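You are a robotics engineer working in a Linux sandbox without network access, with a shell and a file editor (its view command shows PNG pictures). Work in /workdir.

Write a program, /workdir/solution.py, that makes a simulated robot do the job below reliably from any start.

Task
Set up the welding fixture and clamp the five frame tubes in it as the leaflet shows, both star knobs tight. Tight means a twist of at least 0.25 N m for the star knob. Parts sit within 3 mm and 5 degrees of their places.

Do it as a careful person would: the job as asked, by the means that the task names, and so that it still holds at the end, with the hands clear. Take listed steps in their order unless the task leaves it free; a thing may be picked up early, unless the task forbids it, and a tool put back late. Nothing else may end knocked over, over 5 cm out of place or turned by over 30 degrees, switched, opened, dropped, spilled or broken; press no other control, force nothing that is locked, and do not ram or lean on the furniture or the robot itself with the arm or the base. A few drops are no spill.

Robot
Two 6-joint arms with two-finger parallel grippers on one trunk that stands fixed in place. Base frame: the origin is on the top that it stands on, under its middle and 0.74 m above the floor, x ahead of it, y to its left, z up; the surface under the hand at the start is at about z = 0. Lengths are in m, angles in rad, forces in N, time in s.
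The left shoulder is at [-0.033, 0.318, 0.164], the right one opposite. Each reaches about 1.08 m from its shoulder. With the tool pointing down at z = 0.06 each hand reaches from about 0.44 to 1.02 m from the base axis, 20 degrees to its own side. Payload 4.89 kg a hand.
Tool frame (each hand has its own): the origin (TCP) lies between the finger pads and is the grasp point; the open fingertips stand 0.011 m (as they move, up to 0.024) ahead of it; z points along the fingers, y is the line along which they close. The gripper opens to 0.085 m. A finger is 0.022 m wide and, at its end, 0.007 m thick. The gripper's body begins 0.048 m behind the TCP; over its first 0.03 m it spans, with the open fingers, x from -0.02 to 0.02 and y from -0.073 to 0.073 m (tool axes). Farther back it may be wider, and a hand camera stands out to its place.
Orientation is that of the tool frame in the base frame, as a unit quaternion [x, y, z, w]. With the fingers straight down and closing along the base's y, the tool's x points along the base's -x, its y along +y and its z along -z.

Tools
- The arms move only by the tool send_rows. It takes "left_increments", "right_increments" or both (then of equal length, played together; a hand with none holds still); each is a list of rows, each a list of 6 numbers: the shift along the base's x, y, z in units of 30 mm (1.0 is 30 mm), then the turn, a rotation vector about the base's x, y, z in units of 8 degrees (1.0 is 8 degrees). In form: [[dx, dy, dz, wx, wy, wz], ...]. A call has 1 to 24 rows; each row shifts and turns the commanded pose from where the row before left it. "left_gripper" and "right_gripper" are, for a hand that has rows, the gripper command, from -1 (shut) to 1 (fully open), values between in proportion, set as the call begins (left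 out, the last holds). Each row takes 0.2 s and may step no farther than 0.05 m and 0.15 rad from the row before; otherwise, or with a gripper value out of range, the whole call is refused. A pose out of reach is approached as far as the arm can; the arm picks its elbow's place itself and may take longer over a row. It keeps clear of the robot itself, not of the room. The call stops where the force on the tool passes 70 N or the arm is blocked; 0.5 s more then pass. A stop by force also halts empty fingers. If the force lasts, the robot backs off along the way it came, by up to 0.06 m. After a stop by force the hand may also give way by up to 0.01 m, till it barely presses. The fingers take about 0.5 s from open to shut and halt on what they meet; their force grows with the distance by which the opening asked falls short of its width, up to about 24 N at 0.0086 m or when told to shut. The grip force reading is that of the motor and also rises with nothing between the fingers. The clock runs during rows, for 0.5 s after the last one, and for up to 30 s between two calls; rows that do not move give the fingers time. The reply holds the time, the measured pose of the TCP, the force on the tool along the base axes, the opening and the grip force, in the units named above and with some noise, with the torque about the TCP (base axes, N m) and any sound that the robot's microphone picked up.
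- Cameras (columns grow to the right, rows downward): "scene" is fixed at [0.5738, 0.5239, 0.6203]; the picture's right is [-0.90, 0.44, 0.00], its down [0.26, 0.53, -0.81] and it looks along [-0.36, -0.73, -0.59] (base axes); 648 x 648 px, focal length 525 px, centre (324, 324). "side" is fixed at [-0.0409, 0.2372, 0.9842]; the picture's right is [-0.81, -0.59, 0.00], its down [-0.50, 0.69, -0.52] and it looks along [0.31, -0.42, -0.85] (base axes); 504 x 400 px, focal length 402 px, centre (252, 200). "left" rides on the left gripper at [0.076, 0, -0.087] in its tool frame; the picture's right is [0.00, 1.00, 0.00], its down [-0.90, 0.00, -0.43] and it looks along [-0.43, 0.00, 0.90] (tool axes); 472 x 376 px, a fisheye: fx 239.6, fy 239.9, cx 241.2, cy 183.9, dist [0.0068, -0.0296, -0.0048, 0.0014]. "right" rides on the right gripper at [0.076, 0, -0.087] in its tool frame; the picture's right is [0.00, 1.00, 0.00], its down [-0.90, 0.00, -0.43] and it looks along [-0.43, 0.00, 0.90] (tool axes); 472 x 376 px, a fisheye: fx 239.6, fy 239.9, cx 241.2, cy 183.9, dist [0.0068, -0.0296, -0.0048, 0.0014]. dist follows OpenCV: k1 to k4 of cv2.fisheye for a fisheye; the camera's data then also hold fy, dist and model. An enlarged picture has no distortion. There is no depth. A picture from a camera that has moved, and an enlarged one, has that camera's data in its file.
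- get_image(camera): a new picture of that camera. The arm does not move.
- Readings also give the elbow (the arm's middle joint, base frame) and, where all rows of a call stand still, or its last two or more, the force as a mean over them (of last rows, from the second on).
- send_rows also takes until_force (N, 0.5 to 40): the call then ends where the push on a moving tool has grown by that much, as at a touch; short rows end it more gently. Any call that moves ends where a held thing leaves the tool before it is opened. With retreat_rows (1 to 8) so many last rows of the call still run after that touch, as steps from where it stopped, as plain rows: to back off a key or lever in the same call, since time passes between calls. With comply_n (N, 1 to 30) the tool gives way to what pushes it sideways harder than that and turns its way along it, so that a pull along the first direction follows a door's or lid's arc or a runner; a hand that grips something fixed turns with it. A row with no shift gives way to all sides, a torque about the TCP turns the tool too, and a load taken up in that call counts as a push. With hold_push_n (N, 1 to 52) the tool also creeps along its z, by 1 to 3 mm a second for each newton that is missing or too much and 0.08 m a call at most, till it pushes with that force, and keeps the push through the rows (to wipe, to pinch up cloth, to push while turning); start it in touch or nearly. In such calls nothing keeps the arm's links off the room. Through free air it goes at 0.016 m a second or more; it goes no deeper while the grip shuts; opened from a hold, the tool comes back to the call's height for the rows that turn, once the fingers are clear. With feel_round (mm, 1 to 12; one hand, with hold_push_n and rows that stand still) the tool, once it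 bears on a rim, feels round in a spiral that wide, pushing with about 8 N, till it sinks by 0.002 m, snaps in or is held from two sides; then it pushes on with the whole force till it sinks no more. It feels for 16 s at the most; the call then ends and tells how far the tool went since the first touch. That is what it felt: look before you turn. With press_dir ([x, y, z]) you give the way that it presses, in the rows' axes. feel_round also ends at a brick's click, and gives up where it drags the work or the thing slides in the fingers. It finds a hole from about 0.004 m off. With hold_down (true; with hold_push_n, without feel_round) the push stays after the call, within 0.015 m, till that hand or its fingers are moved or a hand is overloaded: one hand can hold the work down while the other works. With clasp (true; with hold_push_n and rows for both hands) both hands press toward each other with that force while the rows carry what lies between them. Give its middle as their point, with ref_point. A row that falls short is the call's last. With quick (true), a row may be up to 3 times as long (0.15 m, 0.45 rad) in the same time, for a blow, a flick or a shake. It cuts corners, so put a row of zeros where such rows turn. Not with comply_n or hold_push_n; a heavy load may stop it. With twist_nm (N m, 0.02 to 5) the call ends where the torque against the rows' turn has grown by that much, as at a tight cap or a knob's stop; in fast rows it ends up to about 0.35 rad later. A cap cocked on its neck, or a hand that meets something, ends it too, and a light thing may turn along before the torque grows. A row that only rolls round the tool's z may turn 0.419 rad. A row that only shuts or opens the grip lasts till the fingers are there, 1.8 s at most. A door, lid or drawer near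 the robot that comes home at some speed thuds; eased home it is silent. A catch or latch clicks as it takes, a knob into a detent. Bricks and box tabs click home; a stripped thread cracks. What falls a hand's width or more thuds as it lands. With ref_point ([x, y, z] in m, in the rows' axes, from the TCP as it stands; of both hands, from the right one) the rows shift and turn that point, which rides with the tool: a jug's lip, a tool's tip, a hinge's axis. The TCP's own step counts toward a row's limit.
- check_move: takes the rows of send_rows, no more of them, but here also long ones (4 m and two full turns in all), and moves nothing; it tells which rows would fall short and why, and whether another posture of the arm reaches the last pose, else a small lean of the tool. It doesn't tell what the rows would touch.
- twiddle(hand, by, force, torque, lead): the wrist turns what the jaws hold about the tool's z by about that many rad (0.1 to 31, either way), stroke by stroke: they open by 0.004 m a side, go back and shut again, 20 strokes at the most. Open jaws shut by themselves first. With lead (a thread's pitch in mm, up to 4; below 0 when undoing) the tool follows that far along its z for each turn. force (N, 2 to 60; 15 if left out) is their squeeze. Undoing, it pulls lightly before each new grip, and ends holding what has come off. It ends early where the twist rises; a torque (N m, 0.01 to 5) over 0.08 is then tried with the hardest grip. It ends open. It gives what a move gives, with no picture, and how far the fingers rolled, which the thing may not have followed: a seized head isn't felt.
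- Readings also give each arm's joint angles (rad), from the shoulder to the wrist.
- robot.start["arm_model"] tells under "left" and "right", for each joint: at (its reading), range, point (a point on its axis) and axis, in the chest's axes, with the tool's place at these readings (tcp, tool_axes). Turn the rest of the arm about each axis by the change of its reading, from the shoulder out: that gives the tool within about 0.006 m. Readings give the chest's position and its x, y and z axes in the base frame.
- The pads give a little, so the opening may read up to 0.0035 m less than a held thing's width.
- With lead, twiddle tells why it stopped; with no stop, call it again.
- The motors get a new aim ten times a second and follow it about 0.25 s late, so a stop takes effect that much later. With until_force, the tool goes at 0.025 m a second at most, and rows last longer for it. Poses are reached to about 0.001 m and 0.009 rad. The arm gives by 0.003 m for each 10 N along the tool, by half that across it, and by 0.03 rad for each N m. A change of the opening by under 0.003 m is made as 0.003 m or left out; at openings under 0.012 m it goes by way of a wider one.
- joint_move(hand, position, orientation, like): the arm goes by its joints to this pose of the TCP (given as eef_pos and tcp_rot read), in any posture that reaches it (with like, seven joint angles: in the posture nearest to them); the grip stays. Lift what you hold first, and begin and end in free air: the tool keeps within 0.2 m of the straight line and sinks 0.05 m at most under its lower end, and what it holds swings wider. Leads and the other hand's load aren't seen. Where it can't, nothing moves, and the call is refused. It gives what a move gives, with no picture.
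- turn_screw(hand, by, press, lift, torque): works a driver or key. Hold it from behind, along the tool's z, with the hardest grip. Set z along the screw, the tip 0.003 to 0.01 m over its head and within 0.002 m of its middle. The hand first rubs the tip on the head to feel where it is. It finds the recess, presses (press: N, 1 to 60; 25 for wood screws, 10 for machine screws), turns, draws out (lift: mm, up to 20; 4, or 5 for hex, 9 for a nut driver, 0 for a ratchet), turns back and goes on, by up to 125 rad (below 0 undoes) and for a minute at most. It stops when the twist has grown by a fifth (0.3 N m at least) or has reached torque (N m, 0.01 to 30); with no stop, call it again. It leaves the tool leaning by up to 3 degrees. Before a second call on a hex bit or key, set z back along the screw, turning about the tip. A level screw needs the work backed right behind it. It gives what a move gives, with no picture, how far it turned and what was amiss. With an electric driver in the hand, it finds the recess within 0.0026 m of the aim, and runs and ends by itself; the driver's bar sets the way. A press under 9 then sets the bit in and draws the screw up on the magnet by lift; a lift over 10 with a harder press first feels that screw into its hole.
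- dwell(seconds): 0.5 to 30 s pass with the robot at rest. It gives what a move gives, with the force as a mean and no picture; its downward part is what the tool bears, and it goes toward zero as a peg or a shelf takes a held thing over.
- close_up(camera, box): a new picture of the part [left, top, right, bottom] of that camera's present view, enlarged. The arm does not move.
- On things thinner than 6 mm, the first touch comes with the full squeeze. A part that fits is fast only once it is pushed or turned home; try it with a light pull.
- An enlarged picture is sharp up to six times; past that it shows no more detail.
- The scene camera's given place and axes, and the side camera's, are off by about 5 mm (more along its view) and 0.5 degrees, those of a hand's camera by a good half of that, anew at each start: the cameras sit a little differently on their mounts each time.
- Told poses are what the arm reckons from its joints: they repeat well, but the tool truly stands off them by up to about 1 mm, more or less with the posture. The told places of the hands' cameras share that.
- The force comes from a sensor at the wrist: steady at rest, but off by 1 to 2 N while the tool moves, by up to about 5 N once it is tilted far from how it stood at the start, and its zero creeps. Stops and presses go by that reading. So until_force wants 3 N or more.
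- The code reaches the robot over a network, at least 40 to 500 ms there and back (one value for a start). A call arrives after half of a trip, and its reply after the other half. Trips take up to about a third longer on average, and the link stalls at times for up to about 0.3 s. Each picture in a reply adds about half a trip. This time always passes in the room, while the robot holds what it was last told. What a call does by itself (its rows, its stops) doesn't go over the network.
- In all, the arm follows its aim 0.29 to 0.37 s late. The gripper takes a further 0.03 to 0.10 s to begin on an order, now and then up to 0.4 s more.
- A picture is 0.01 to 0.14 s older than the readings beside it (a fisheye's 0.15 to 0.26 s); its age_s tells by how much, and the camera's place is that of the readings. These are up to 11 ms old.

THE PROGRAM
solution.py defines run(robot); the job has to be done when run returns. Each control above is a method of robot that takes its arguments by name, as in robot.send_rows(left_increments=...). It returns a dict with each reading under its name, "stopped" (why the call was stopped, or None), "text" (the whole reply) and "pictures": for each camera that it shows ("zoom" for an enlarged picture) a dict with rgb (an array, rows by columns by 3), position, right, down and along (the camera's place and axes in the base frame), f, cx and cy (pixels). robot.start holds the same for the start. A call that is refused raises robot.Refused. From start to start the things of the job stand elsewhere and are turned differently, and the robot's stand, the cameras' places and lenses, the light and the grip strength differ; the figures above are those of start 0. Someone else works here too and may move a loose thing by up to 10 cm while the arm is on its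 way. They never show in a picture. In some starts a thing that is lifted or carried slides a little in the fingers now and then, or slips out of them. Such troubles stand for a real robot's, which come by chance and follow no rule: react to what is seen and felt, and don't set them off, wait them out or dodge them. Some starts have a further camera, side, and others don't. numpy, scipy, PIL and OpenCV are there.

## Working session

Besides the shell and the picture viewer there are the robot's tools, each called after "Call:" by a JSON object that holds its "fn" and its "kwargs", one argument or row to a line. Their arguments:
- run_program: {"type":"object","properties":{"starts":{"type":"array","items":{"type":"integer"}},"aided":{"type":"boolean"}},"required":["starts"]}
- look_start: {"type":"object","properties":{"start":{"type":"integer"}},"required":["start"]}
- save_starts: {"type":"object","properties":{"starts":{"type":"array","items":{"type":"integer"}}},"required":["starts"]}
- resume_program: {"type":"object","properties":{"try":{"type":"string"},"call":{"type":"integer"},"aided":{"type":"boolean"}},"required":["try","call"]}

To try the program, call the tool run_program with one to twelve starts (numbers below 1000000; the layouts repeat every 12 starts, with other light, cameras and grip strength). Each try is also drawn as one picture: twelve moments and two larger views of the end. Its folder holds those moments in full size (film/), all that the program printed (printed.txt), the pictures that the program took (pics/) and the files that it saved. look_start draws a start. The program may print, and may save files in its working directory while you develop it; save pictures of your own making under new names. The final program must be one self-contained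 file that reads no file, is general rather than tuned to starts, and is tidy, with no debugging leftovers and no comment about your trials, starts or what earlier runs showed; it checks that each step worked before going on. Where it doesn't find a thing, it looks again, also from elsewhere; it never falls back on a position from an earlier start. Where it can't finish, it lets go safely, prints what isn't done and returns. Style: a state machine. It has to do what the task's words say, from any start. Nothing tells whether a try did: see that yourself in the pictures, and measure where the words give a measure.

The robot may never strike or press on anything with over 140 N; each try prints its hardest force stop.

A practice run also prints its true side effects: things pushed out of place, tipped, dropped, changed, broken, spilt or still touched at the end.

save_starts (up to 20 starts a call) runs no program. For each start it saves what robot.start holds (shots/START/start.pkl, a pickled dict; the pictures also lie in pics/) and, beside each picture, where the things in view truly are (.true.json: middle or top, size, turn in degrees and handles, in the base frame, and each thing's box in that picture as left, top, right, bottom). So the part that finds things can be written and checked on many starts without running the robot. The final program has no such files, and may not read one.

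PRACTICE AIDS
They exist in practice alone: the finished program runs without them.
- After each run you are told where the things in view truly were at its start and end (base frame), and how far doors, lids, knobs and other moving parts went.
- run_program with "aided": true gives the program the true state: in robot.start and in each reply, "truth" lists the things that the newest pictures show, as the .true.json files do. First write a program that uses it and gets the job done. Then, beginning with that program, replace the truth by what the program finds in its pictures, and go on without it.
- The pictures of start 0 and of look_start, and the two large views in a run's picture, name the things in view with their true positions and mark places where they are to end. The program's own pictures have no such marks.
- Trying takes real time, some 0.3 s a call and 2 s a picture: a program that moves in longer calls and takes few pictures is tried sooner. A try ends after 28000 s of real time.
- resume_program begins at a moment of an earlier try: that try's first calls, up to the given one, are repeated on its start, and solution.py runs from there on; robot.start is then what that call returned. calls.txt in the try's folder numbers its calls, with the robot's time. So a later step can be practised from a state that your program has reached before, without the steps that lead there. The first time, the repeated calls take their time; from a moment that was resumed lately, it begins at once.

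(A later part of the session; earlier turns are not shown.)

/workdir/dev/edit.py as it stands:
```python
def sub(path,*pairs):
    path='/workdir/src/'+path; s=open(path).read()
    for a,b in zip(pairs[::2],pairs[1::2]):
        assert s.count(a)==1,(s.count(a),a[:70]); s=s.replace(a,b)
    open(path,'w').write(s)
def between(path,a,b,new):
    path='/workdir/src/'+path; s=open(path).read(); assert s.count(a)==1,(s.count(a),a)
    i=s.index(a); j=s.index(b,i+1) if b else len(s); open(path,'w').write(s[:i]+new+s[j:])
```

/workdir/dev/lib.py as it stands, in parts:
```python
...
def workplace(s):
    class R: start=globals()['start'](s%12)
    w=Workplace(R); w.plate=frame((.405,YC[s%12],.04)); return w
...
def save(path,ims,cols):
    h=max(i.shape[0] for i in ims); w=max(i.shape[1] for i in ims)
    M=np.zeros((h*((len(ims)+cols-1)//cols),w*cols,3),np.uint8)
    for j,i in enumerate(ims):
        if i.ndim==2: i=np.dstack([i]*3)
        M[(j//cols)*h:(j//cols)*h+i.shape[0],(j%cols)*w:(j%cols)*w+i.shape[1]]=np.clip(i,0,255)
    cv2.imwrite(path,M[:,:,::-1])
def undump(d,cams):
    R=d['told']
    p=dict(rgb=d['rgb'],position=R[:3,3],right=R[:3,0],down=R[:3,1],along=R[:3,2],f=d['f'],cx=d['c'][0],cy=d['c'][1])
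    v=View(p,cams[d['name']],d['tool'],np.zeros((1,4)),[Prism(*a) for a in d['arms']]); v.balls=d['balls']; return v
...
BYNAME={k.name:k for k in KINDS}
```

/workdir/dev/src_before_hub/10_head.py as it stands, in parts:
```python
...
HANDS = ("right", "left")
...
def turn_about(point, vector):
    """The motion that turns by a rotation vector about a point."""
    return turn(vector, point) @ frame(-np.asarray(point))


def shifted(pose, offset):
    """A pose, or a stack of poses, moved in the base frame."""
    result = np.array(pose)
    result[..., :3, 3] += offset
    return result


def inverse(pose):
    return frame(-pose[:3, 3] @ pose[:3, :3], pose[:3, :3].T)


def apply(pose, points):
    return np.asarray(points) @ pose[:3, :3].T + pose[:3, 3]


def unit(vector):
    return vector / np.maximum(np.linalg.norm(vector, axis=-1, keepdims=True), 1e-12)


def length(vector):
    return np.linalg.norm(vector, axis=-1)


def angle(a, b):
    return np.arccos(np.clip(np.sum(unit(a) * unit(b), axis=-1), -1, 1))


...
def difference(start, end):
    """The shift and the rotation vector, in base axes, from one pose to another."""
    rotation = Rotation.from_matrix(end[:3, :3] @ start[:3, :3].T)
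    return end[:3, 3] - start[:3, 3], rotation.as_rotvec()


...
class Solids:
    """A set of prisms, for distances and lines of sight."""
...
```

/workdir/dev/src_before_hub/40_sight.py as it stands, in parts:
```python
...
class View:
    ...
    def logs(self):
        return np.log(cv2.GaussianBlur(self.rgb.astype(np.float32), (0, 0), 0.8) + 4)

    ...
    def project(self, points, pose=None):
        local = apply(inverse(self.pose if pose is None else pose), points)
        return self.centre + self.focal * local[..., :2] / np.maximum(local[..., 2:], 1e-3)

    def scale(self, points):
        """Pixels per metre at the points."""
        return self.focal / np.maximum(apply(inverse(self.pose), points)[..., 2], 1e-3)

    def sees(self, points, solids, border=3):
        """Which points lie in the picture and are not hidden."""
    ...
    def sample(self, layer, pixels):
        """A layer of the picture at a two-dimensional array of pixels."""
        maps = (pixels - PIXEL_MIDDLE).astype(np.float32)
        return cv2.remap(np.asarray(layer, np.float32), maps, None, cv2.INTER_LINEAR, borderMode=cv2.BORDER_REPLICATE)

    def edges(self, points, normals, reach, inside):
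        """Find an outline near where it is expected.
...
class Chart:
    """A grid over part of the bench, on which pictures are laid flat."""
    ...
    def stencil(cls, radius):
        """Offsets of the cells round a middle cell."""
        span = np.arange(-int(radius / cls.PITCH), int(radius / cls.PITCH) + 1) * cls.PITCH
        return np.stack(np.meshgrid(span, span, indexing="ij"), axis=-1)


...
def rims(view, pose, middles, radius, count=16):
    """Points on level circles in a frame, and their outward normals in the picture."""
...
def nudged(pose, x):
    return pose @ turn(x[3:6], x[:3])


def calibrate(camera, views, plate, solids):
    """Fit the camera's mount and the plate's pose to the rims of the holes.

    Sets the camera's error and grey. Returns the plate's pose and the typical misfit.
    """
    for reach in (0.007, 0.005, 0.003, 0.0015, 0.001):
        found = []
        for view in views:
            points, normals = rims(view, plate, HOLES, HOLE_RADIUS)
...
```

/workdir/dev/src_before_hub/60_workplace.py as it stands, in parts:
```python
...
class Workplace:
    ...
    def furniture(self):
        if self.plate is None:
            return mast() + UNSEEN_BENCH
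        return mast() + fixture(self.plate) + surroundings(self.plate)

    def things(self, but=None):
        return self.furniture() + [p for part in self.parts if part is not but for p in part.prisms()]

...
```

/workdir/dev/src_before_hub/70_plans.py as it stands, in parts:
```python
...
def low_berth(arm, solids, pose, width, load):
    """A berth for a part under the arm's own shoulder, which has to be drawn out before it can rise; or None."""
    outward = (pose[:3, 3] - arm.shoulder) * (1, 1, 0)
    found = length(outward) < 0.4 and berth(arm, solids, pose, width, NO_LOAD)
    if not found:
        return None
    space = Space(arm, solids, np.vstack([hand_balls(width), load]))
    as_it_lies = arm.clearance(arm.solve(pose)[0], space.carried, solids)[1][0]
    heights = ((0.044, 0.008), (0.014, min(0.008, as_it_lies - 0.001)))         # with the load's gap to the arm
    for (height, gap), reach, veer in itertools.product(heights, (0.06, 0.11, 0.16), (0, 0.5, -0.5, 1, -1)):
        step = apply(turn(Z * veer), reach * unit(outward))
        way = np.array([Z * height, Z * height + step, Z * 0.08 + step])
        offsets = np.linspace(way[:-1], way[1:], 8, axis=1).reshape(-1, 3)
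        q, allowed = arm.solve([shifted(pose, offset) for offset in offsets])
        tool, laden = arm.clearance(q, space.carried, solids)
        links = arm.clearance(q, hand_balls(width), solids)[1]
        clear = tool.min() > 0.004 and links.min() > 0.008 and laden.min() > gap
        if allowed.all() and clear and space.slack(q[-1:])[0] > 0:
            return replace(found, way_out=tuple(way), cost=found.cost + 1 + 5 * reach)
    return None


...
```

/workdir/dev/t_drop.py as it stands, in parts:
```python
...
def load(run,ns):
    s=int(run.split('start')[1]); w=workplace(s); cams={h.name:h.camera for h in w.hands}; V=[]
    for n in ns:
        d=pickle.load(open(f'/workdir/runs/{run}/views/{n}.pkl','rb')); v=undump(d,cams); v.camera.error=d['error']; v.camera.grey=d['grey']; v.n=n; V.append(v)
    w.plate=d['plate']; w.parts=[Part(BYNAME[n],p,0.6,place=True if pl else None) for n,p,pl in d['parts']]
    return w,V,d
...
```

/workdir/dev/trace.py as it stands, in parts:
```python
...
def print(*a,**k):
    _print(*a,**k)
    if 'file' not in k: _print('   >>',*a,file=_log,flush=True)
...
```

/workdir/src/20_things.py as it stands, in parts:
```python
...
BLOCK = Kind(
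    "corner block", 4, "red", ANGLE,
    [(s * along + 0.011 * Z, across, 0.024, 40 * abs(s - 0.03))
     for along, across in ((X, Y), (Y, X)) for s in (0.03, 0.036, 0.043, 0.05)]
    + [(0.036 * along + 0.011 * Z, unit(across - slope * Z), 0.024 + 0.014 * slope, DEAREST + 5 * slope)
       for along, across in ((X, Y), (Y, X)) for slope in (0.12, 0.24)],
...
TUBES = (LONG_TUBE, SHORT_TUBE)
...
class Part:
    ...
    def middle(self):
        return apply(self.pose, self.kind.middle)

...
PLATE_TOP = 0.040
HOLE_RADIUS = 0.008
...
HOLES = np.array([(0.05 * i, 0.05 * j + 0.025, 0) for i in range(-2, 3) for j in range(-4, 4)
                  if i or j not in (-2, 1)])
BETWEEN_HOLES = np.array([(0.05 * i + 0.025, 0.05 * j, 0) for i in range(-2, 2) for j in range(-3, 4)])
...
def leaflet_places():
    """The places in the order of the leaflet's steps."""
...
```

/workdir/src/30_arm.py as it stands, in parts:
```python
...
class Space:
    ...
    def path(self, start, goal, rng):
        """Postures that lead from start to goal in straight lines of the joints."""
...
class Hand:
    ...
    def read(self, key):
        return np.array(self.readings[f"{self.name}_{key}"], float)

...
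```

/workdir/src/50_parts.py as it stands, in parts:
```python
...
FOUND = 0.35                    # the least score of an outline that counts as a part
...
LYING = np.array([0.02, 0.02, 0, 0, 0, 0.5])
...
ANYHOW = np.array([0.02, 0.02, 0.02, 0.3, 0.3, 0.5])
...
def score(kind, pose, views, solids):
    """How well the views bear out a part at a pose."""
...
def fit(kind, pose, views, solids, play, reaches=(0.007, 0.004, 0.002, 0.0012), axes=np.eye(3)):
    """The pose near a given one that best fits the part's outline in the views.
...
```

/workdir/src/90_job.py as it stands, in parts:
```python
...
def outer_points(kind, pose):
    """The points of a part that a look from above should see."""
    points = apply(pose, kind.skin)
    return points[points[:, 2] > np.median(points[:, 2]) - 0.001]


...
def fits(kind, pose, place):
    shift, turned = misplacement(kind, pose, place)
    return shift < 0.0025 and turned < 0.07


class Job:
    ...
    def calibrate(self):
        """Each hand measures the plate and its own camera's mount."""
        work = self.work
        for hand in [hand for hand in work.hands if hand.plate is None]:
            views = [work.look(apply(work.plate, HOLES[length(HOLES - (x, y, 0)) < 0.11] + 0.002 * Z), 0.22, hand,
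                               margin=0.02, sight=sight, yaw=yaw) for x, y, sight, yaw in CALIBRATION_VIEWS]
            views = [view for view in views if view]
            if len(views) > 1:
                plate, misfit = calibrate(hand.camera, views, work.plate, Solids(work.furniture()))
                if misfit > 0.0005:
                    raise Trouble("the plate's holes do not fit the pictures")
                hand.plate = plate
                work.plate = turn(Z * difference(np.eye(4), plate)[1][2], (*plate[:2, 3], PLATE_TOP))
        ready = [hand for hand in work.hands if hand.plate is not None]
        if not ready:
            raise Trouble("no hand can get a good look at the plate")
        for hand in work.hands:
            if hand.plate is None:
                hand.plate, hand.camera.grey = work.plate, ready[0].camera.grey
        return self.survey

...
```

```bash
cd /workdir && head -22 runs/028_start75/trace.txt | cut -c1-250; cat > dev/t_cal.py <<'EOF'
exec(open('/workdir/dev/t_drop.py').read().split("if __name__")[0])
def cal_views(run):
    s=int(run.split('start')[1]); w=workplace(s); cams={h.name:h.camera for h in w.hands}; V={'left':[],'right':[]}; first={}; last={}
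    for n in range(40):
        d=pickle.load(open(f'/workdir/runs/{run}/views/{n}.pkl','rb'))
        if d['state']=='calibrate': v=undump(d,cams); v.n=n; V[d['name']].append(v); first.setdefault(d['name'],d['plate'])
        if d['state']=='survey': last[d['name']]=d
    return w,cams,V,first,last
if __name__=='__main__':
  run=sys.argv[1]; w,cams,V,first,last=cal_views(run); ims=[]; true=w.plate.copy()
  for name in HANDS:
    w.plate=first[name]; print(name,'start',np.round(np.r_[difference(true,w.plate)],4),len(V[name]))
    plate,mis=calibrate(cams[name],V[name],w.plate,Solids(w.furniture()))
    print('   plate',np.round(np.r_[difference(true,plate)],4),'misfit',round(mis*1000,3),'cam',np.round(np.r_[difference(np.eye(4),cams[name].error)],4))
    for v in V[name]:
        im=v.rgb.copy(); pts,_=rims(v,plate,HOLES,HOLE_RADIUS)
        for q in v.project(apply(plate,pts)): cv2.circle(im,(int(q[0]),int(q[1])),1,(0,255,0),-1)
        ims.append(cv2.resize(im,(330,330),interpolation=cv2.INTER_AREA))
  save('/workdir/v/fits.png',ims,5)
EOF
OMP_NUM_THREADS=1 python dev/t_cal.py 028_start75
```

```text
find_fixture call 0 clock 0.0
calibrate call 7 clock 10.8
survey call 46 clock 95.2
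   stock v12-29 135s gone []
   known [('lock', np.float64(0.88)), ('lock', np.float64(0.82)), ('lock', np.float64(0.81)), ('lock', np.float64(0.79)), ('tube', np.float64(0.77)), ('tube', np.float64(0.42)), (' pin', np.float64(0.94)), (' pin', np.float64(0.93)), (' pin', np.floa
choose call 107 clock 198.4
   plan right corner block [0.377 0.239 0.029] -> step 2, corner block 2 of 4 cost 0.3 tilt 0/0
inspect call 107 clock 198.4
   inspect v30 corner block score 0.81/0.88 at [0.382 0.242 0.029] truth_err [4.6 2.5 0. ] tilt 0
   plan right corner block [0.382 0.242 0.029] -> step 2, corner block 2 of 4 cost 0.2 tilt 0/0
approach call 112 clock 237.5
      113 send_rows {'right_gripper': 0.08} [0.3432 0.165  0.1837] F [-0.3  1.3  1.1] T [-0.23  0.01 -0.06] w 0.046 
   approach v31 corner block score 0.82/0.88 at [0.381 0.243 0.028] truth_err [ 4.5  2.6 -0.8] tilt 0
grasp call 116 clock 242.1
      118 send_rows {'until_force': 6} [0.4054 0.2478 0.0733] F [0.2 0.2 0.1] T [-0.03  0.03  0.01] w 0.046 
      119 send_rows {'until_force': 5} [0.4066 0.2478 0.0457] F [0.  0.2 0.6] T [-0.04  0.02  0.01] w 0.046 
      120 send_rows {'right_gripper': -1.0} [0.4024 0.2481 0.0461] F [-10.9  -0.7   2. ] T [ 0.16  0.34 -0.05] w 0.024 
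lift call 120 clock 249.4
      121 send_rows {'until_force': 25} [0.4063 0.2473 0.1103] F [-0.1 -0.1 -2.5] T [ 0.05 -0.03  0.  ] w 0.024 
carry call 121 clock 252.7
gauge call 122 clock 256.5
   held v32 truth_err [-3.2  0.4 -0.7] tilt 0
right start [-0.0008  0.0076  0.      0.      0.      0.    ] 5
   plate [ 0.0017  0.0024  0.001  -0.0011  0.0018 -0.0131] misfit 0.078 cam [-0.0009  0.0006  0.0003  0.0037  0.0006 -0.    ]
left start [ 0.0017  0.0023  0.      0.      0.     -0.0137] 5
   plate [-0.0007 -0.0002 -0.001  -0.0003 -0.0009  0.0007] misfit 0.136 cam [0.0018 0.0035 0.0005 0.0003 0.0015 0.0001]
```

View /workdir/v/fits.png

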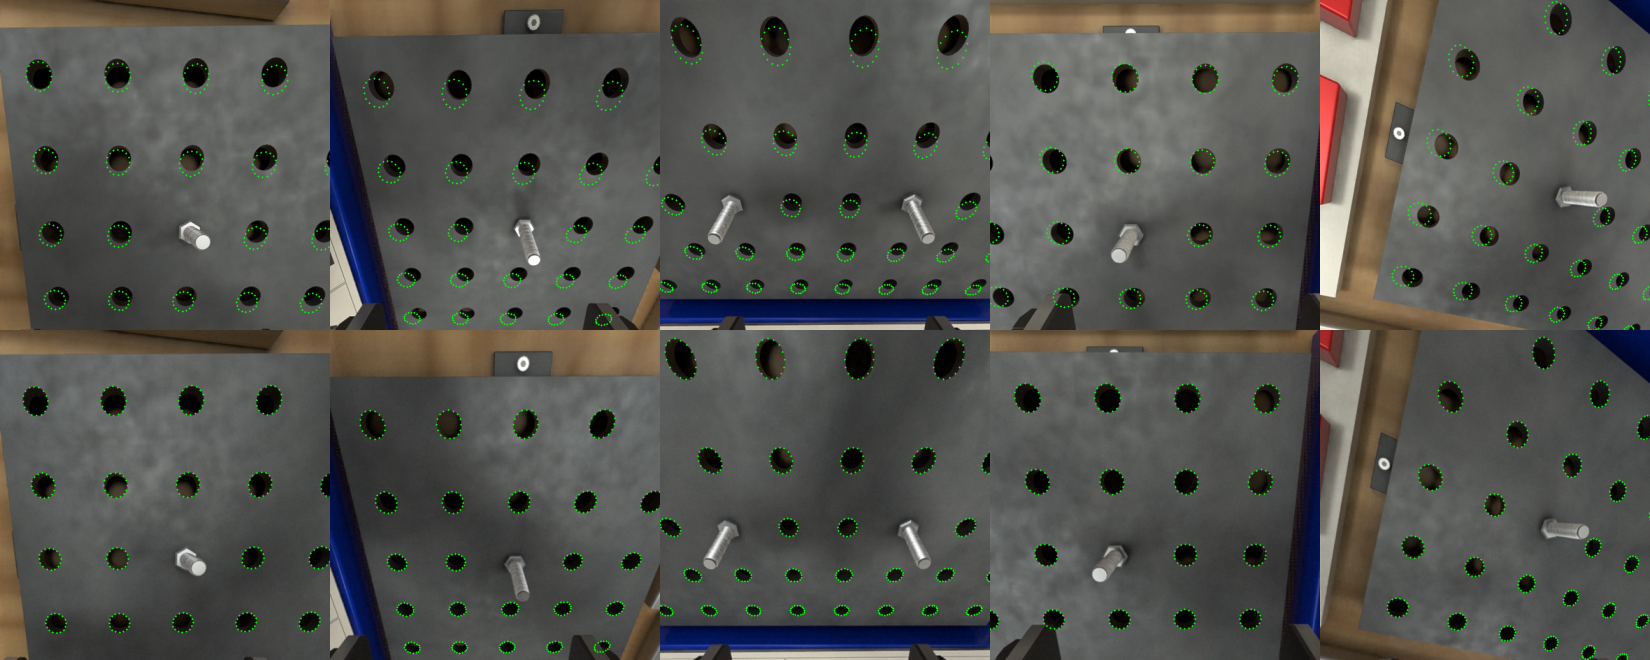

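```bash
cd /workdir && export OMP_NUM_THREADS=1; python - <<'EOF'
import sys; sys.path.insert(0,'/workdir/dev')
from edit import *
between('40_sight.py','def calibrate(camera',None,
'''def darkest_near(view, points):
    """The pixels of a level pattern of points, shifted by less than half the holes' spacing to where it is darkest."""
    offsets = np.pad(Chart.stencil(0.022).reshape(-1, 1, 2), ((0, 0), (0, 0), (0, 1)))
    pixels = view.project(points + offsets)
    return pixels[np.argmin(view.sample(view.logs[..., 2], pixels).mean(1))]


def calibrate(camera, views, plate, solids):
    """Fit the camera's mount and the plate's pose to the rims of the holes.

    Sets the camera's error and grey. Returns the plate's pose and the share of the rims that fit.
    """
    camera.error = np.eye(4)
    for reach in (0.02, 0.005, 0.003, 0.0015, 0.001):
        found, rough = [], reach > HOLE_RADIUS
        for view in views:
            points, normals = rims(view, plate, HOLES, HOLE_RADIUS - 0.001 * rough)
            seen = view.sees(apply(plate, points), solids, border=12)
            if seen.any():
                points, normals = points[seen], normals[seen]
                if rough:
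                    pixels, weights = darkest_near(view, apply(plate, points)), np.ones(len(points))
                else:
                    pixels, weights = view.edges(apply(plate, points), normals, reach, -view.logs[..., 2])
                found.append((view, points, normals, pixels, weights))
        weights = np.concatenate([entry[-1] for entry in found])

        def gaps(x):
            moved = nudged(plate, x[6:])
            return np.concatenate([
                np.sum(normals * (view.project(apply(moved, points), nudged(view.pose, x)) - pixels), axis=1)
                / view.scale(apply(plate, points)) for view, points, normals, pixels, _ in found])

        def misfit(x):
            mount, lie = difference(np.eye(4), nudged(camera.error, x)), nudged(plate, x[6:])
            return 1000 * np.concatenate([weights * gaps(x), mount[0] * 0.1, mount[1] * 0.02, lie[2, :2] * 0.05,
                                          [(lie[2, 3] - PLATE_TOP) * 0.1]])

        x = optimize.least_squares(misfit, np.zeros(12), loss="soft_l1", f_scale=250 * reach, x_scale=0.001).x
        share = np.mean((weights > 0.3) & (np.abs(gaps(x)) < 0.0006))
        camera.error, plate = nudged(camera.error, x), nudged(plate, x[6:])
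    bare = apply(plate, BETWEEN_HOLES)
    camera.grey = np.median(np.vstack(
        [view.sample(view.logs, view.project(bare)[None])[0, view.sees(bare, solids)] for view in views]), axis=0)
    return plate, share


''')
EOF
cat > dev/t_cal2.py <<'EOF'
exec(open('/workdir/dev/t_cal.py').read().split("if __name__=='__main__':\n  run")[0])
for run in sys.argv[1:]:
    try: w,cams,V,first,last=cal_views(run)
    except FileNotFoundError: continue
    true=w.plate.copy(); out=run[4:]
    for name in HANDS:
        if name not in first: continue
        w.plate=first[name]; s0=length(difference(true,w.plate)[0])
        plate,share=calibrate(cams[name],V[name],w.plate,Solids(w.furniture())); d=difference(true,plate)
        e=difference(last[name]['error'],cams[name].error) if name in last else np.zeros((2,3))
        out+=f' | {name[0]} n{len(V[name])} from {s0*1000:.1f} to {length(d[0])*1000:.1f} {np.degrees(d[1][2]):.2f} share {share:.2f} dcam {length(e[0])*1000:.1f}'
    print(out,flush=True)
EOF
(python dev/t_cal2.py $(cd runs; ls -d 028_* 019_*) > /tmp/a.txt 2>&1 &); python dev/t_cal2.py $(cd runs; ls -d 027_* 020_*); sleep 30; cat /tmp/a.txt
```

```text
start48 | r n5 from 2.5 to 0.6 0.03 share 1.00 dcam 0.0 | l n5 from 0.5 to 0.9 0.07 share 0.99 dcam 0.0
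start49 | r n5 from 1.8 to 0.8 -0.03 share 1.00 dcam 0.0 | l n5 from 0.8 to 1.5 0.02 share 1.00 dcam 0.0
start50 | r n5 from 6.0 to 0.7 0.07 share 1.00 dcam 0.0 | l n5 from 0.7 to 1.6 -0.06 share 1.00 dcam 0.0
start51 | r n5 from 6.2 to 0.7 -0.02 share 1.00 dcam 0.1 | l n5 from 0.7 to 1.9 0.03 share 1.00 dcam 0.0
start52 | r n5 from 1.1 to 0.7 0.07 share 1.00 dcam 0.0 | l n5 from 0.4 to 1.3 0.03 share 0.99 dcam 0.0
start53 | r n5 from 3.0 to 1.0 0.07 share 1.00 dcam 0.0 | l n5 from 1.0 to 1.4 0.02 share 1.00 dcam 0.0
start54 | r n5 from 4.6 to 1.1 0.06 share 1.00 dcam 0.1 | l n5 from 1.1 to 1.5 -0.01 share 1.00 dcam 0.0
start55 | r n5 from 1.3 to 1.0 0.02 share 1.00 dcam 0.0 | l n5 from 1.0 to 1.6 0.01 share 0.99 dcam 0.0
start56 | r n5 from 1.7 to 0.6 0.02 share 1.00 dcam 0.0 | l n5 from 0.6 to 1.3 -0.03 share 1.00 dcam 0.0
start57 | r n5 from 3.5 to 1.3 0.13 share 1.00 dcam 0.0 | l n5 from 1.3 to 1.4 0.08 share 0.99 dcam 0.0
start58 | r n5 from 1.7 to 0.8 -0.02 share 1.00 dcam 0.0 | l n5 from 0.8 to 1.4 -0.02 share 1.00 dcam 0.1
start59 | r n5 from 4.2 to 1.2 0.06 share 1.00 dcam 0.0 | l n5 from 0.8 to 2.5 0.01 share 1.00 dcam 0.1
start36 | r n5 from 6.7 to 1.0 0.06 share 1.00 dcam 0.0 | l n5 from 1.0 to 0.6 -0.01 share 1.00 dcam 0.0
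start37 | r n5 from 2.0 to 0.6 0.11 share 0.99 dcam 0.0 | l n5 from 0.5 to 0.8 0.00 share 1.00 dcam 0.0
start38 | r n5 from 6.5 to 1.4 -0.10 share 1.00 dcam 0.0 | l n5 from 1.4 to 1.2 -0.02 share 1.00 dcam 0.0
start39 | r n5 from 6.8 to 1.2 -0.03 share 0.99 dcam 0.0 | l n5 from 1.2 to 1.8 -0.09 share 1.00 dcam 0.0
start40 | r n5 from 5.6 to 1.8 0.06 share 1.00 dcam 0.0 | l n5 from 1.6 to 1.9 -0.04 share 1.00 dcam 0.0
start41 | r n5 from 2.2 to 1.2 0.02 share 1.00 dcam 0.0 | l n5 from 1.1 to 1.6 0.11 share 1.00 dcam 0.0
start42 | r n5 from 3.3 to 0.5 -0.00 share 1.00 dcam 0.0 | l n5 from 0.5 to 1.0 0.08 share 1.00 dcam 0.0
start43 | r n5 from 3.8 to 0.8 -0.01 share 1.00 dcam 0.0 | l n5 from 0.7 to 2.4 0.04 share 0.99 dcam 0.0
start44 | r n5 from 7.3 to 1.5 0.09 share 1.00 dcam 0.0 | l n5 from 1.3 to 1.9 0.08 share 1.00 dcam 0.0
start45 | r n5 from 3.6 to 1.0 0.05 share 0.99 dcam 0.0 | l n5 from 0.7 to 2.0 -0.00 share 0.99 dcam 0.0
start46 | r n5 from 5.5 to 0.7 0.02 share 1.00 dcam 0.0 | l n5 from 0.3 to 1.7 0.08 share 1.00 dcam 0.0
start47 | r n5 from 3.3 to 0.9 0.04 share 1.00 dcam 0.0 | l n5 from 0.8 to 1.0 0.00 share 1.00 dcam 0.0
start75 | r n5 from 7.6 to 0.9 0.03 share 1.00 dcam 3.8 | l n5 from 2.8 to 1.3 0.04 share 1.00 dcam 0.0
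start76 | r n5 from 5.3 to 1.1 0.01 share 1.00 dcam 0.0 | l n5 from 1.0 to 2.6 0.01 share 0.99 dcam 0.1
start77 | r n5 from 7.5 to 0.6 0.03 share 1.00 dcam 0.1 | l n5 from 0.6 to 2.1 -0.05 share 0.99 dcam 0.0
start78 | r n5 from 1.2 to 0.9 0.04 share 1.00 dcam 0.0 | l n5 from 0.9 to 1.1 0.05 share 1.00 dcam 0.0
Traceback (most recent call last):
  File "/workdir/dev/t_cal2.py", line 9, in <module>
    plate,share=calibrate(cams[name],V[name],w.plate,Solids(w.furniture())); d=difference(true,plate)
                ~~~~~~~~~^^^^^^^^^^^^^^^^^^^^^^^^^^^^^^^^^^^^^^^^^^^^^^^^^^
  File "<string>", line 1088, in calibrate
ValueError: need at least one array to concatenateTraceback (most recent call last):
  File "/workdir/dev/t_cal2.py", line 9, in <module>
    plate,share=calibrate(cams[name],V[name],w.plate,Solids(w.furniture())); d=difference(true,plate)
                ~~~~~~~~~^^^^^^^^^^^^^^^^^^^^^^^^^^^^^^^^^^^^^^^^^^^^^^^^^^
  File "<string>", line 1088, in calibrate
ValueError: need at least one array to concatenate
```

```bash
cd /workdir && export OMP_NUM_THREADS=1; python - <<'EOF'
exec(open('/workdir/dev/t_cal.py').read().split("if __name__=='__main__':\n  run")[0])
_n=nudged
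for run in ('027_start63','028_start79'):
    w,cams,V,first,last=cal_views(run); true=w.plate.copy()
    for name in HANDS:
        w.plate=plate=first[name]; print(run,name,np.round(np.r_[difference(true,plate)],4),[v.n for v in V[name]]); S=Solids(w.furniture())
        for v in V[name]:
            p,_=rims(v,plate,HOLES,.007); seen=v.sees(apply(plate,p),S,border=12); P=apply(plate,p[seen]); px=darkest_near(v,P)
            print('   ',seen.sum(),np.round(((px-v.project(P))/v.scale(P)[:,None]).mean(0),4))
        try: print(calibrate(cams[name],V[name],plate,S)[1])
        except Exception as e: print('ERR',e,np.r_[difference(np.eye(4),cams[name].error)])
EOF
```

```text
027_start63 right [-0.0039 -0.002   0.      0.      0.      0.    ] [2, 3, 4, 5, 6]
    256 [ 0.002 -0.   ]
    314 [-0.0039 -0.0018]
    404 [0.002 0.   ]
    247 [ 0.0039 -0.0061]
    309 [-0.0013 -0.0075]
0.9974326059050064
027_start63 left [-0.0008 -0.0002  0.      0.      0.     -0.0003] [7, 8, 9, 10, 11]
    250 [-0.      0.0021]
    314 [-0.0019 -0.0018]
    399 [0. 0.]
    248 [ 0.002 -0.002]
    296 [-0.001  -0.0027]
ERR need at least one array to concatenate [ 0.0002  0.0003  0.0035  0.0021  0.0004 -0.0017]
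028_start79 right [-0.0011  0.0002  0.      0.      0.      0.    ] [1, 2, 3, 4, 5]
    252 [ 0.004  -0.0021]
    302 [ 0.0003 -0.0038]
    399 [ 0.002  -0.0038]
    246 [ 0.004 -0.002]
    308 [ 0.003 -0.008]
ERR need at least one array to concatenate [-0.0025  0.0014  0.0059 -0.0013 -0.0005  0.0048]
028_start79 left [ 0.0015 -0.0001  0.      0.      0.      0.    ] [6, 7, 8, 9, 10]
    255 [ 0.0029 -0.0022]
    237 [ 0.002  -0.0018]
    483 [ 0.0032 -0.0022]
    425 [ 0.0017 -0.0029]
    333 [ 0.001  -0.0017]
0.9912075029308324
```

```bash
cd /workdir && export OMP_NUM_THREADS=1; python - <<'EOF'
import sys; sys.path.insert(0,'/workdir/dev')
from edit import *
sub('40_sight.py',
"seen = view.sees(apply(plate, points), solids, border=12)","seen = view.sees(apply(plate, points) * (1, 1, 0) + PLATE_TOP * Z, solids, border=12)",
"np.ones(len(points))\n                else","np.full(len(points), 0.02)\n                else",
"""        weights = np.concatenate([entry[-1] for entry in found])
""","""        if not found:
            return plate, 0.0
        weights = np.concatenate([entry[-1] for entry in found])
""")
sub('90_job.py',
"plate, misfit = calibrate(hand.camera","plate, share = calibrate(hand.camera",
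"if misfit > 0.0005:","if share < 0.8:")
EOF
cat > dev/t_cal3.py <<'EOF'
exec(open('/workdir/dev/t_cal.py').read().split("if __name__=='__main__':\n  run")[0])
rng=np.random.default_rng(0); R=[]
for run in sys.argv[1:]:
    try: w,cams,V,first,last=cal_views(run)
    except FileNotFoundError: continue
    true=w.plate.copy()
    for name in HANDS:
        for extra in (0,0.008):
            w.plate=shifted(turn_about(first[name][:3,3],Z*extra*rng.uniform(-3,3))@first[name],extra*unit(rng.normal(size=3)*(1,1,0))); s0=length(difference(true,w.plate)[0])
            plate,share=calibrate(cams[name],V[name],w.plate,Solids(w.furniture())); d=difference(true,plate)
            e=difference(last[name]['error'],cams[name].error) if name in last else np.zeros((2,3))
            R.append((s0*1000,length(d[0])*1000,share,length(e[0])*1000))
            if share<.97 or R[-1][3]>.3: print(run,name,extra,np.round(R[-1],2),flush=True)
R=np.array(R); print(len(R),'max',R.max(0).round(2),'min',R.min(0).round(2))
EOF
(python dev/t_cal3.py $(cd runs; ls -d 028_* 019_*) > /tmp/a.txt 2>&1 &); python dev/t_cal3.py $(cd runs; ls -d 027_* 020_*); sleep 20; cat /tmp/a.txt
```

```text
027_start67 left 0 [0.77 2.63 0.99 0.53]
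027_start67 left 0.008 [7.56 2.63 0.99 0.56]
96 max [12.43  2.63  1.    0.56] min [0.34 0.58 0.98 0.01]
028_start75 right 0 [7.64 0.95 1.   3.77]
028_start75 right 0.008 [7.48 0.96 1.   3.75]
96 max [13.28  2.55  1.    3.77] min [0.26 0.27 0.97 0.01]
```

```bash
cd /workdir && export OMP_NUM_THREADS=1; cat > dev/t_ver.py <<'EOF'
exec(open('/workdir/dev/t_drop.py').read().split("if __name__")[0])
import os,collections
R=collections.defaultdict(list)
for run in sys.argv[1:]:
    F=pickle.load(open(f'/workdir/runs/{run}/fits.pkl','rb')); T=open(f'/workdir/runs/{run}/trace.txt').read()
    for n,name,pose in F:
        if f'verify v{n} ' not in T: continue
        w,V,d=load(run,[n]); kind=BYNAME[name]; w.parts=[p for p in w.parts if not(p.kind is kind and length(p.middle-apply(pose,kind.middle))<.02)]; S=Solids(w.things())
        if score(kind,pose,V,S)<FOUND: continue
        q=fit(kind,pose,V,S,ANYHOW,(0.004,0.002,0.0012)); dz=1000*(apply(q,kind.middle)-apply(pose,kind.middle))[2]; t=np.degrees(length(difference(pose,q)[1][:2]))
        hi=1000*(apply(q,kind.corners)[:,2].max()-apply(pose,kind.corners)[:,2].max()); R[name].append((dz,t,hi))
        if run.endswith('85') and n==44: print('BAD',dz,t,hi)
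for k,v in R.items():
    v=np.array(v); print(k,len(v),'dz',np.percentile(v[:,0],(0,10,50,90,100)).round(1),'tilt',np.percentile(v[:,1],(50,90,100)).round(1),'top',np.percentile(v[:,2],(50,90,100)).round(1))
EOF
python dev/t_ver.py $(cd runs; ls -d 028_start7[6-9] 028_start8*); python - <<'EOF'
exec(open('/workdir/dev/t_drop.py').read().split("if __name__")[0])
for run,n in (('028_start80',39),('028_start83',45)):
    w,V,d=load(run,range(n,n+4)); S=Solids(w.things()); pose=w.plate@leaflet_places()[2].pose
    for U in (V,V[:1],V[1:2],V[2:3],V[3:],V[1:3]):
        q=fit(BLOCK,fit(BLOCK,pose,U,S,LYING),U,S,ANYHOW); print(run,len(U),np.round(1000*(apply(q,BLOCK.middle)-apply(pose,BLOCK.middle)),1),np.degrees(difference(pose,q)[1]).round(1),round(score(BLOCK,q,U,S),2))
EOF
```

```text
BAD 3.4528217851326897 5.089446092117047 5.722113541573689
corner block 41 dz [-4.9 -2.8 -1.7 -0.3  3.5] tilt [2.3 5.7 7.1] top [0.2 2.1 5.7]
long tube 21 dz [-11.3  -8.9  -1.1   0.6   1.8] tilt [ 7.7 16.1 17.6] top [3.8 6.4 6.9]
short tube 31 dz [-10.1  -5.4  -0.6   3.2   3.4] tilt [ 5.3 11.4 20.7] top [ 3.3  6.6 13.6]
stop pin 41 dz [-6.  -3.2 -2.1 -1.3 -0.9] tilt [1.5 2.5 5.3] top [-1.9 -1.1 -0.5]
clamp bar 20 dz [-0.7 -0.6 -0.2  0.   0.1] tilt [0.4 1.1 1.5] top [0.1 1.  1.3]
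thick washer 20 dz [-6.4 -6.2 -5.9 -5.5 -3.1] tilt [0.5 1.9 6.8] top [-5.8 -5.1 -1.5]
028_start80 4 [-1.9 -1.   6.5] [ 4.5 -5.6  0.3] 0.97
028_start80 1 [-2. -1. -1.] [ 6.2 -5.4 -0.3] 0.94
028_start80 1 [-2.7 -0.6  3.1] [ 6.5 -3.6  1.3] 0.86
028_start80 1 [-4.7 -0.3 -0.7] [ 6.2  0.2 -1.2] 0.87
028_start80 1 [-2.  -1.2  6.6] [ 4.9 -5.2  0. ] 0.97
028_start80 2 [-2.8 -0.5  4.4] [ 5.2 -4.8 -0. ] 0.91
028_start83 4 [-1.6 -1.8  5.5] [ 5.  -5.7  0.2] 0.96
028_start83 1 [-2.3 -2.3 -1.9] [ 5.3 -4.6 -0.3] 0.92
028_start83 1 [-3.5 -0.4  0.4] [ 6.3 -0.5 -0.6] 0.86
028_start83 1 [-1.8 -3.6  1.4] [ 2.7 -6.1  0.8] 0.98
028_start83 1 [-1.4 -2.3  4.9] [ 8.1 -9.3  0.1] 0.95
028_start83 2 [-1.7 -1.7  5.7] [ 5.6 -5.1  0.1] 0.97
```

```bash
cd /workdir && export OMP_NUM_THREADS=1; cat > dev/t_ver2.py <<'EOF'
exec(open('/workdir/dev/t_drop.py').read().split("if __name__")[0])
import os,collections,re
R=collections.defaultdict(list)
def probes(kind):
    if kind in TUBES: return np.outer((1,-1),Z*kind.body[0].half[2])
    if kind is BLOCK: return np.array([(0,0,.022),(.05,0,.022),(0,.05,.022)])
    return kind.middle[None]
for run in sys.argv[1:]:
    T=open(f'/workdir/runs/{run}/trace.txt').read()
    for a,b in re.findall(r'stock v(\d+)-(\d+)',T):
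        if int(b)-int(a)!=3: continue
        w,V,d=load(run,range(int(a),int(b)+1))
        if len({v.camera.name for v in V})>1 or d['hplate'] is None: continue
        for part in [p for p in w.parts if p.place]:
            kind=part.kind; S=Solids(w.things(but=part)); pose=d['hplate']@inverse(w.plate)@part.pose
            for U in (V[1:3],V[2:4]):
                if not all(v.sees(outer_points(kind,pose),S).mean()>.7 for v in U): continue
                par=angle(*[v.pose[:3,3]-part.middle for v in U])
                if par<.45: continue
                p=fit(kind,pose,U,S,LYING); q=fit(kind,p,U,S,ANYHOW,(0.004,0.002,0.0012)); up=1000*(apply(q,probes(kind))-apply(pose,probes(kind)))[:,2]
                R[kind.name].append((up.max(),up.mean(),np.ptp(up),par,score(kind,p,U,S),score(kind,q,U,S)))
for k,v in R.items():
    v=np.array(v); print(k,len(v),*[f'{n} {np.percentile(v[:,i],(0,10,50,90,98,100)).round(1)}' for i,n in enumerate(('max','mean','ptp'))],'par',np.median(v[:,3]).round(2))
EOF
(python dev/t_ver2.py $(cd runs; ls -d 028_start7[6-9] 028_start8[12]) > /tmp/a.txt 2>&1 &);python dev/t_ver2.py $(cd runs; ls -d 028_start8[46] 027_start6[3-8]); sleep 20; cat /tmp/a.txt
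```

```text
corner block 289 max [-1.4 -0.3  0.6  2.   3.1  4.8] mean [-1.9 -0.9  0.1  1.3  1.9  2.4] ptp [0.1 0.4 1.  2.3 3.6 5.5] par 0.74
long tube 37 max [-2.6 -0.7  0.   1.8  5.4 11.4] mean [-3.1 -1.1 -0.4  1.1  3.6  5.5] ptp [ 0.   0.1  0.5  1.9  5.5 11.9] par 0.74
short tube 193 max [-5.9 -0.9  0.4  2.1  4.4  5.7] mean [-6.2 -1.5 -0.   1.4  2.7  3.3] ptp [0.  0.2 0.8 2.7 4.3 8.2] par 0.77
stop pin 268 max [-4.7 -2.9 -1.5 -0.3  0.2  1.7] mean [-4.7 -2.9 -1.5 -0.3  0.2  1.7] ptp [0. 0. 0. 0. 0. 0.] par 0.77
clamp bar 101 max [-1.3 -0.6  0.3  1.   1.8  2.2] mean [-1.3 -0.6  0.3  1.   1.8  2.2] ptp [0. 0. 0. 0. 0. 0.] par 0.82
thick washer 28 max [-2.8 -0.8 -0.2  0.2  0.7  0.8] mean [-2.8 -0.8 -0.2  0.2  0.7  0.8] ptp [0. 0. 0. 0. 0. 0.] par 0.72
star knob 3 max [-0.6 -0.5 -0.5  1.6  2.1  2.2] mean [-0.6 -0.5 -0.5  1.6  2.1  2.2] ptp [0. 0. 0. 0. 0. 0.] par 0.88
corner block 153 max [-2.1 -0.6  0.6  2.   3.3  5.3] mean [-2.6 -1.1 -0.1  1.1  2.   3.2] ptp [0.1 0.4 1.2 2.7 3.8 5.3] par 0.77
long tube 33 max [-1.1 -0.8 -0.   0.9  1.6  1.8] mean [-2.7 -1.3 -0.2  0.5  1.3  1.4] ptp [0.1 0.2 0.5 2.  4.5 7.2] par 0.72
short tube 96 max [-2.7 -1.3 -0.4  0.8  2.4  4.1] mean [-2.8 -1.7 -0.9  0.2  1.4  2.3] ptp [0.  0.2 0.7 2.  3.  3.8] par 0.78
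stop pin 125 max [-5.3 -3.  -1.5 -0.6 -0.   0.9] mean [-5.3 -3.  -1.5 -0.6 -0.   0.9] ptp [0. 0. 0. 0. 0. 0.] par 0.74
clamp bar 37 max [-2.1 -0.9 -0.1  0.3  0.6  0.8] mean [-2.1 -0.9 -0.1  0.3  0.6  0.8] ptp [0. 0. 0. 0. 0. 0.] par 0.83
thick washer 29 max [-1.6 -0.9 -0.6 -0.2 -0.   0. ] mean [-1.6 -0.9 -0.6 -0.2 -0.   0. ] ptp [0. 0. 0. 0. 0. 0.] par 0.85
star knob 4 max [-2.  -1.8 -1.3 -1.2 -1.2 -1.2] mean [-2.  -1.8 -1.3 -1.2 -1.2 -1.2] ptp [0. 0. 0. 0. 0. 0.] par 0.79
```

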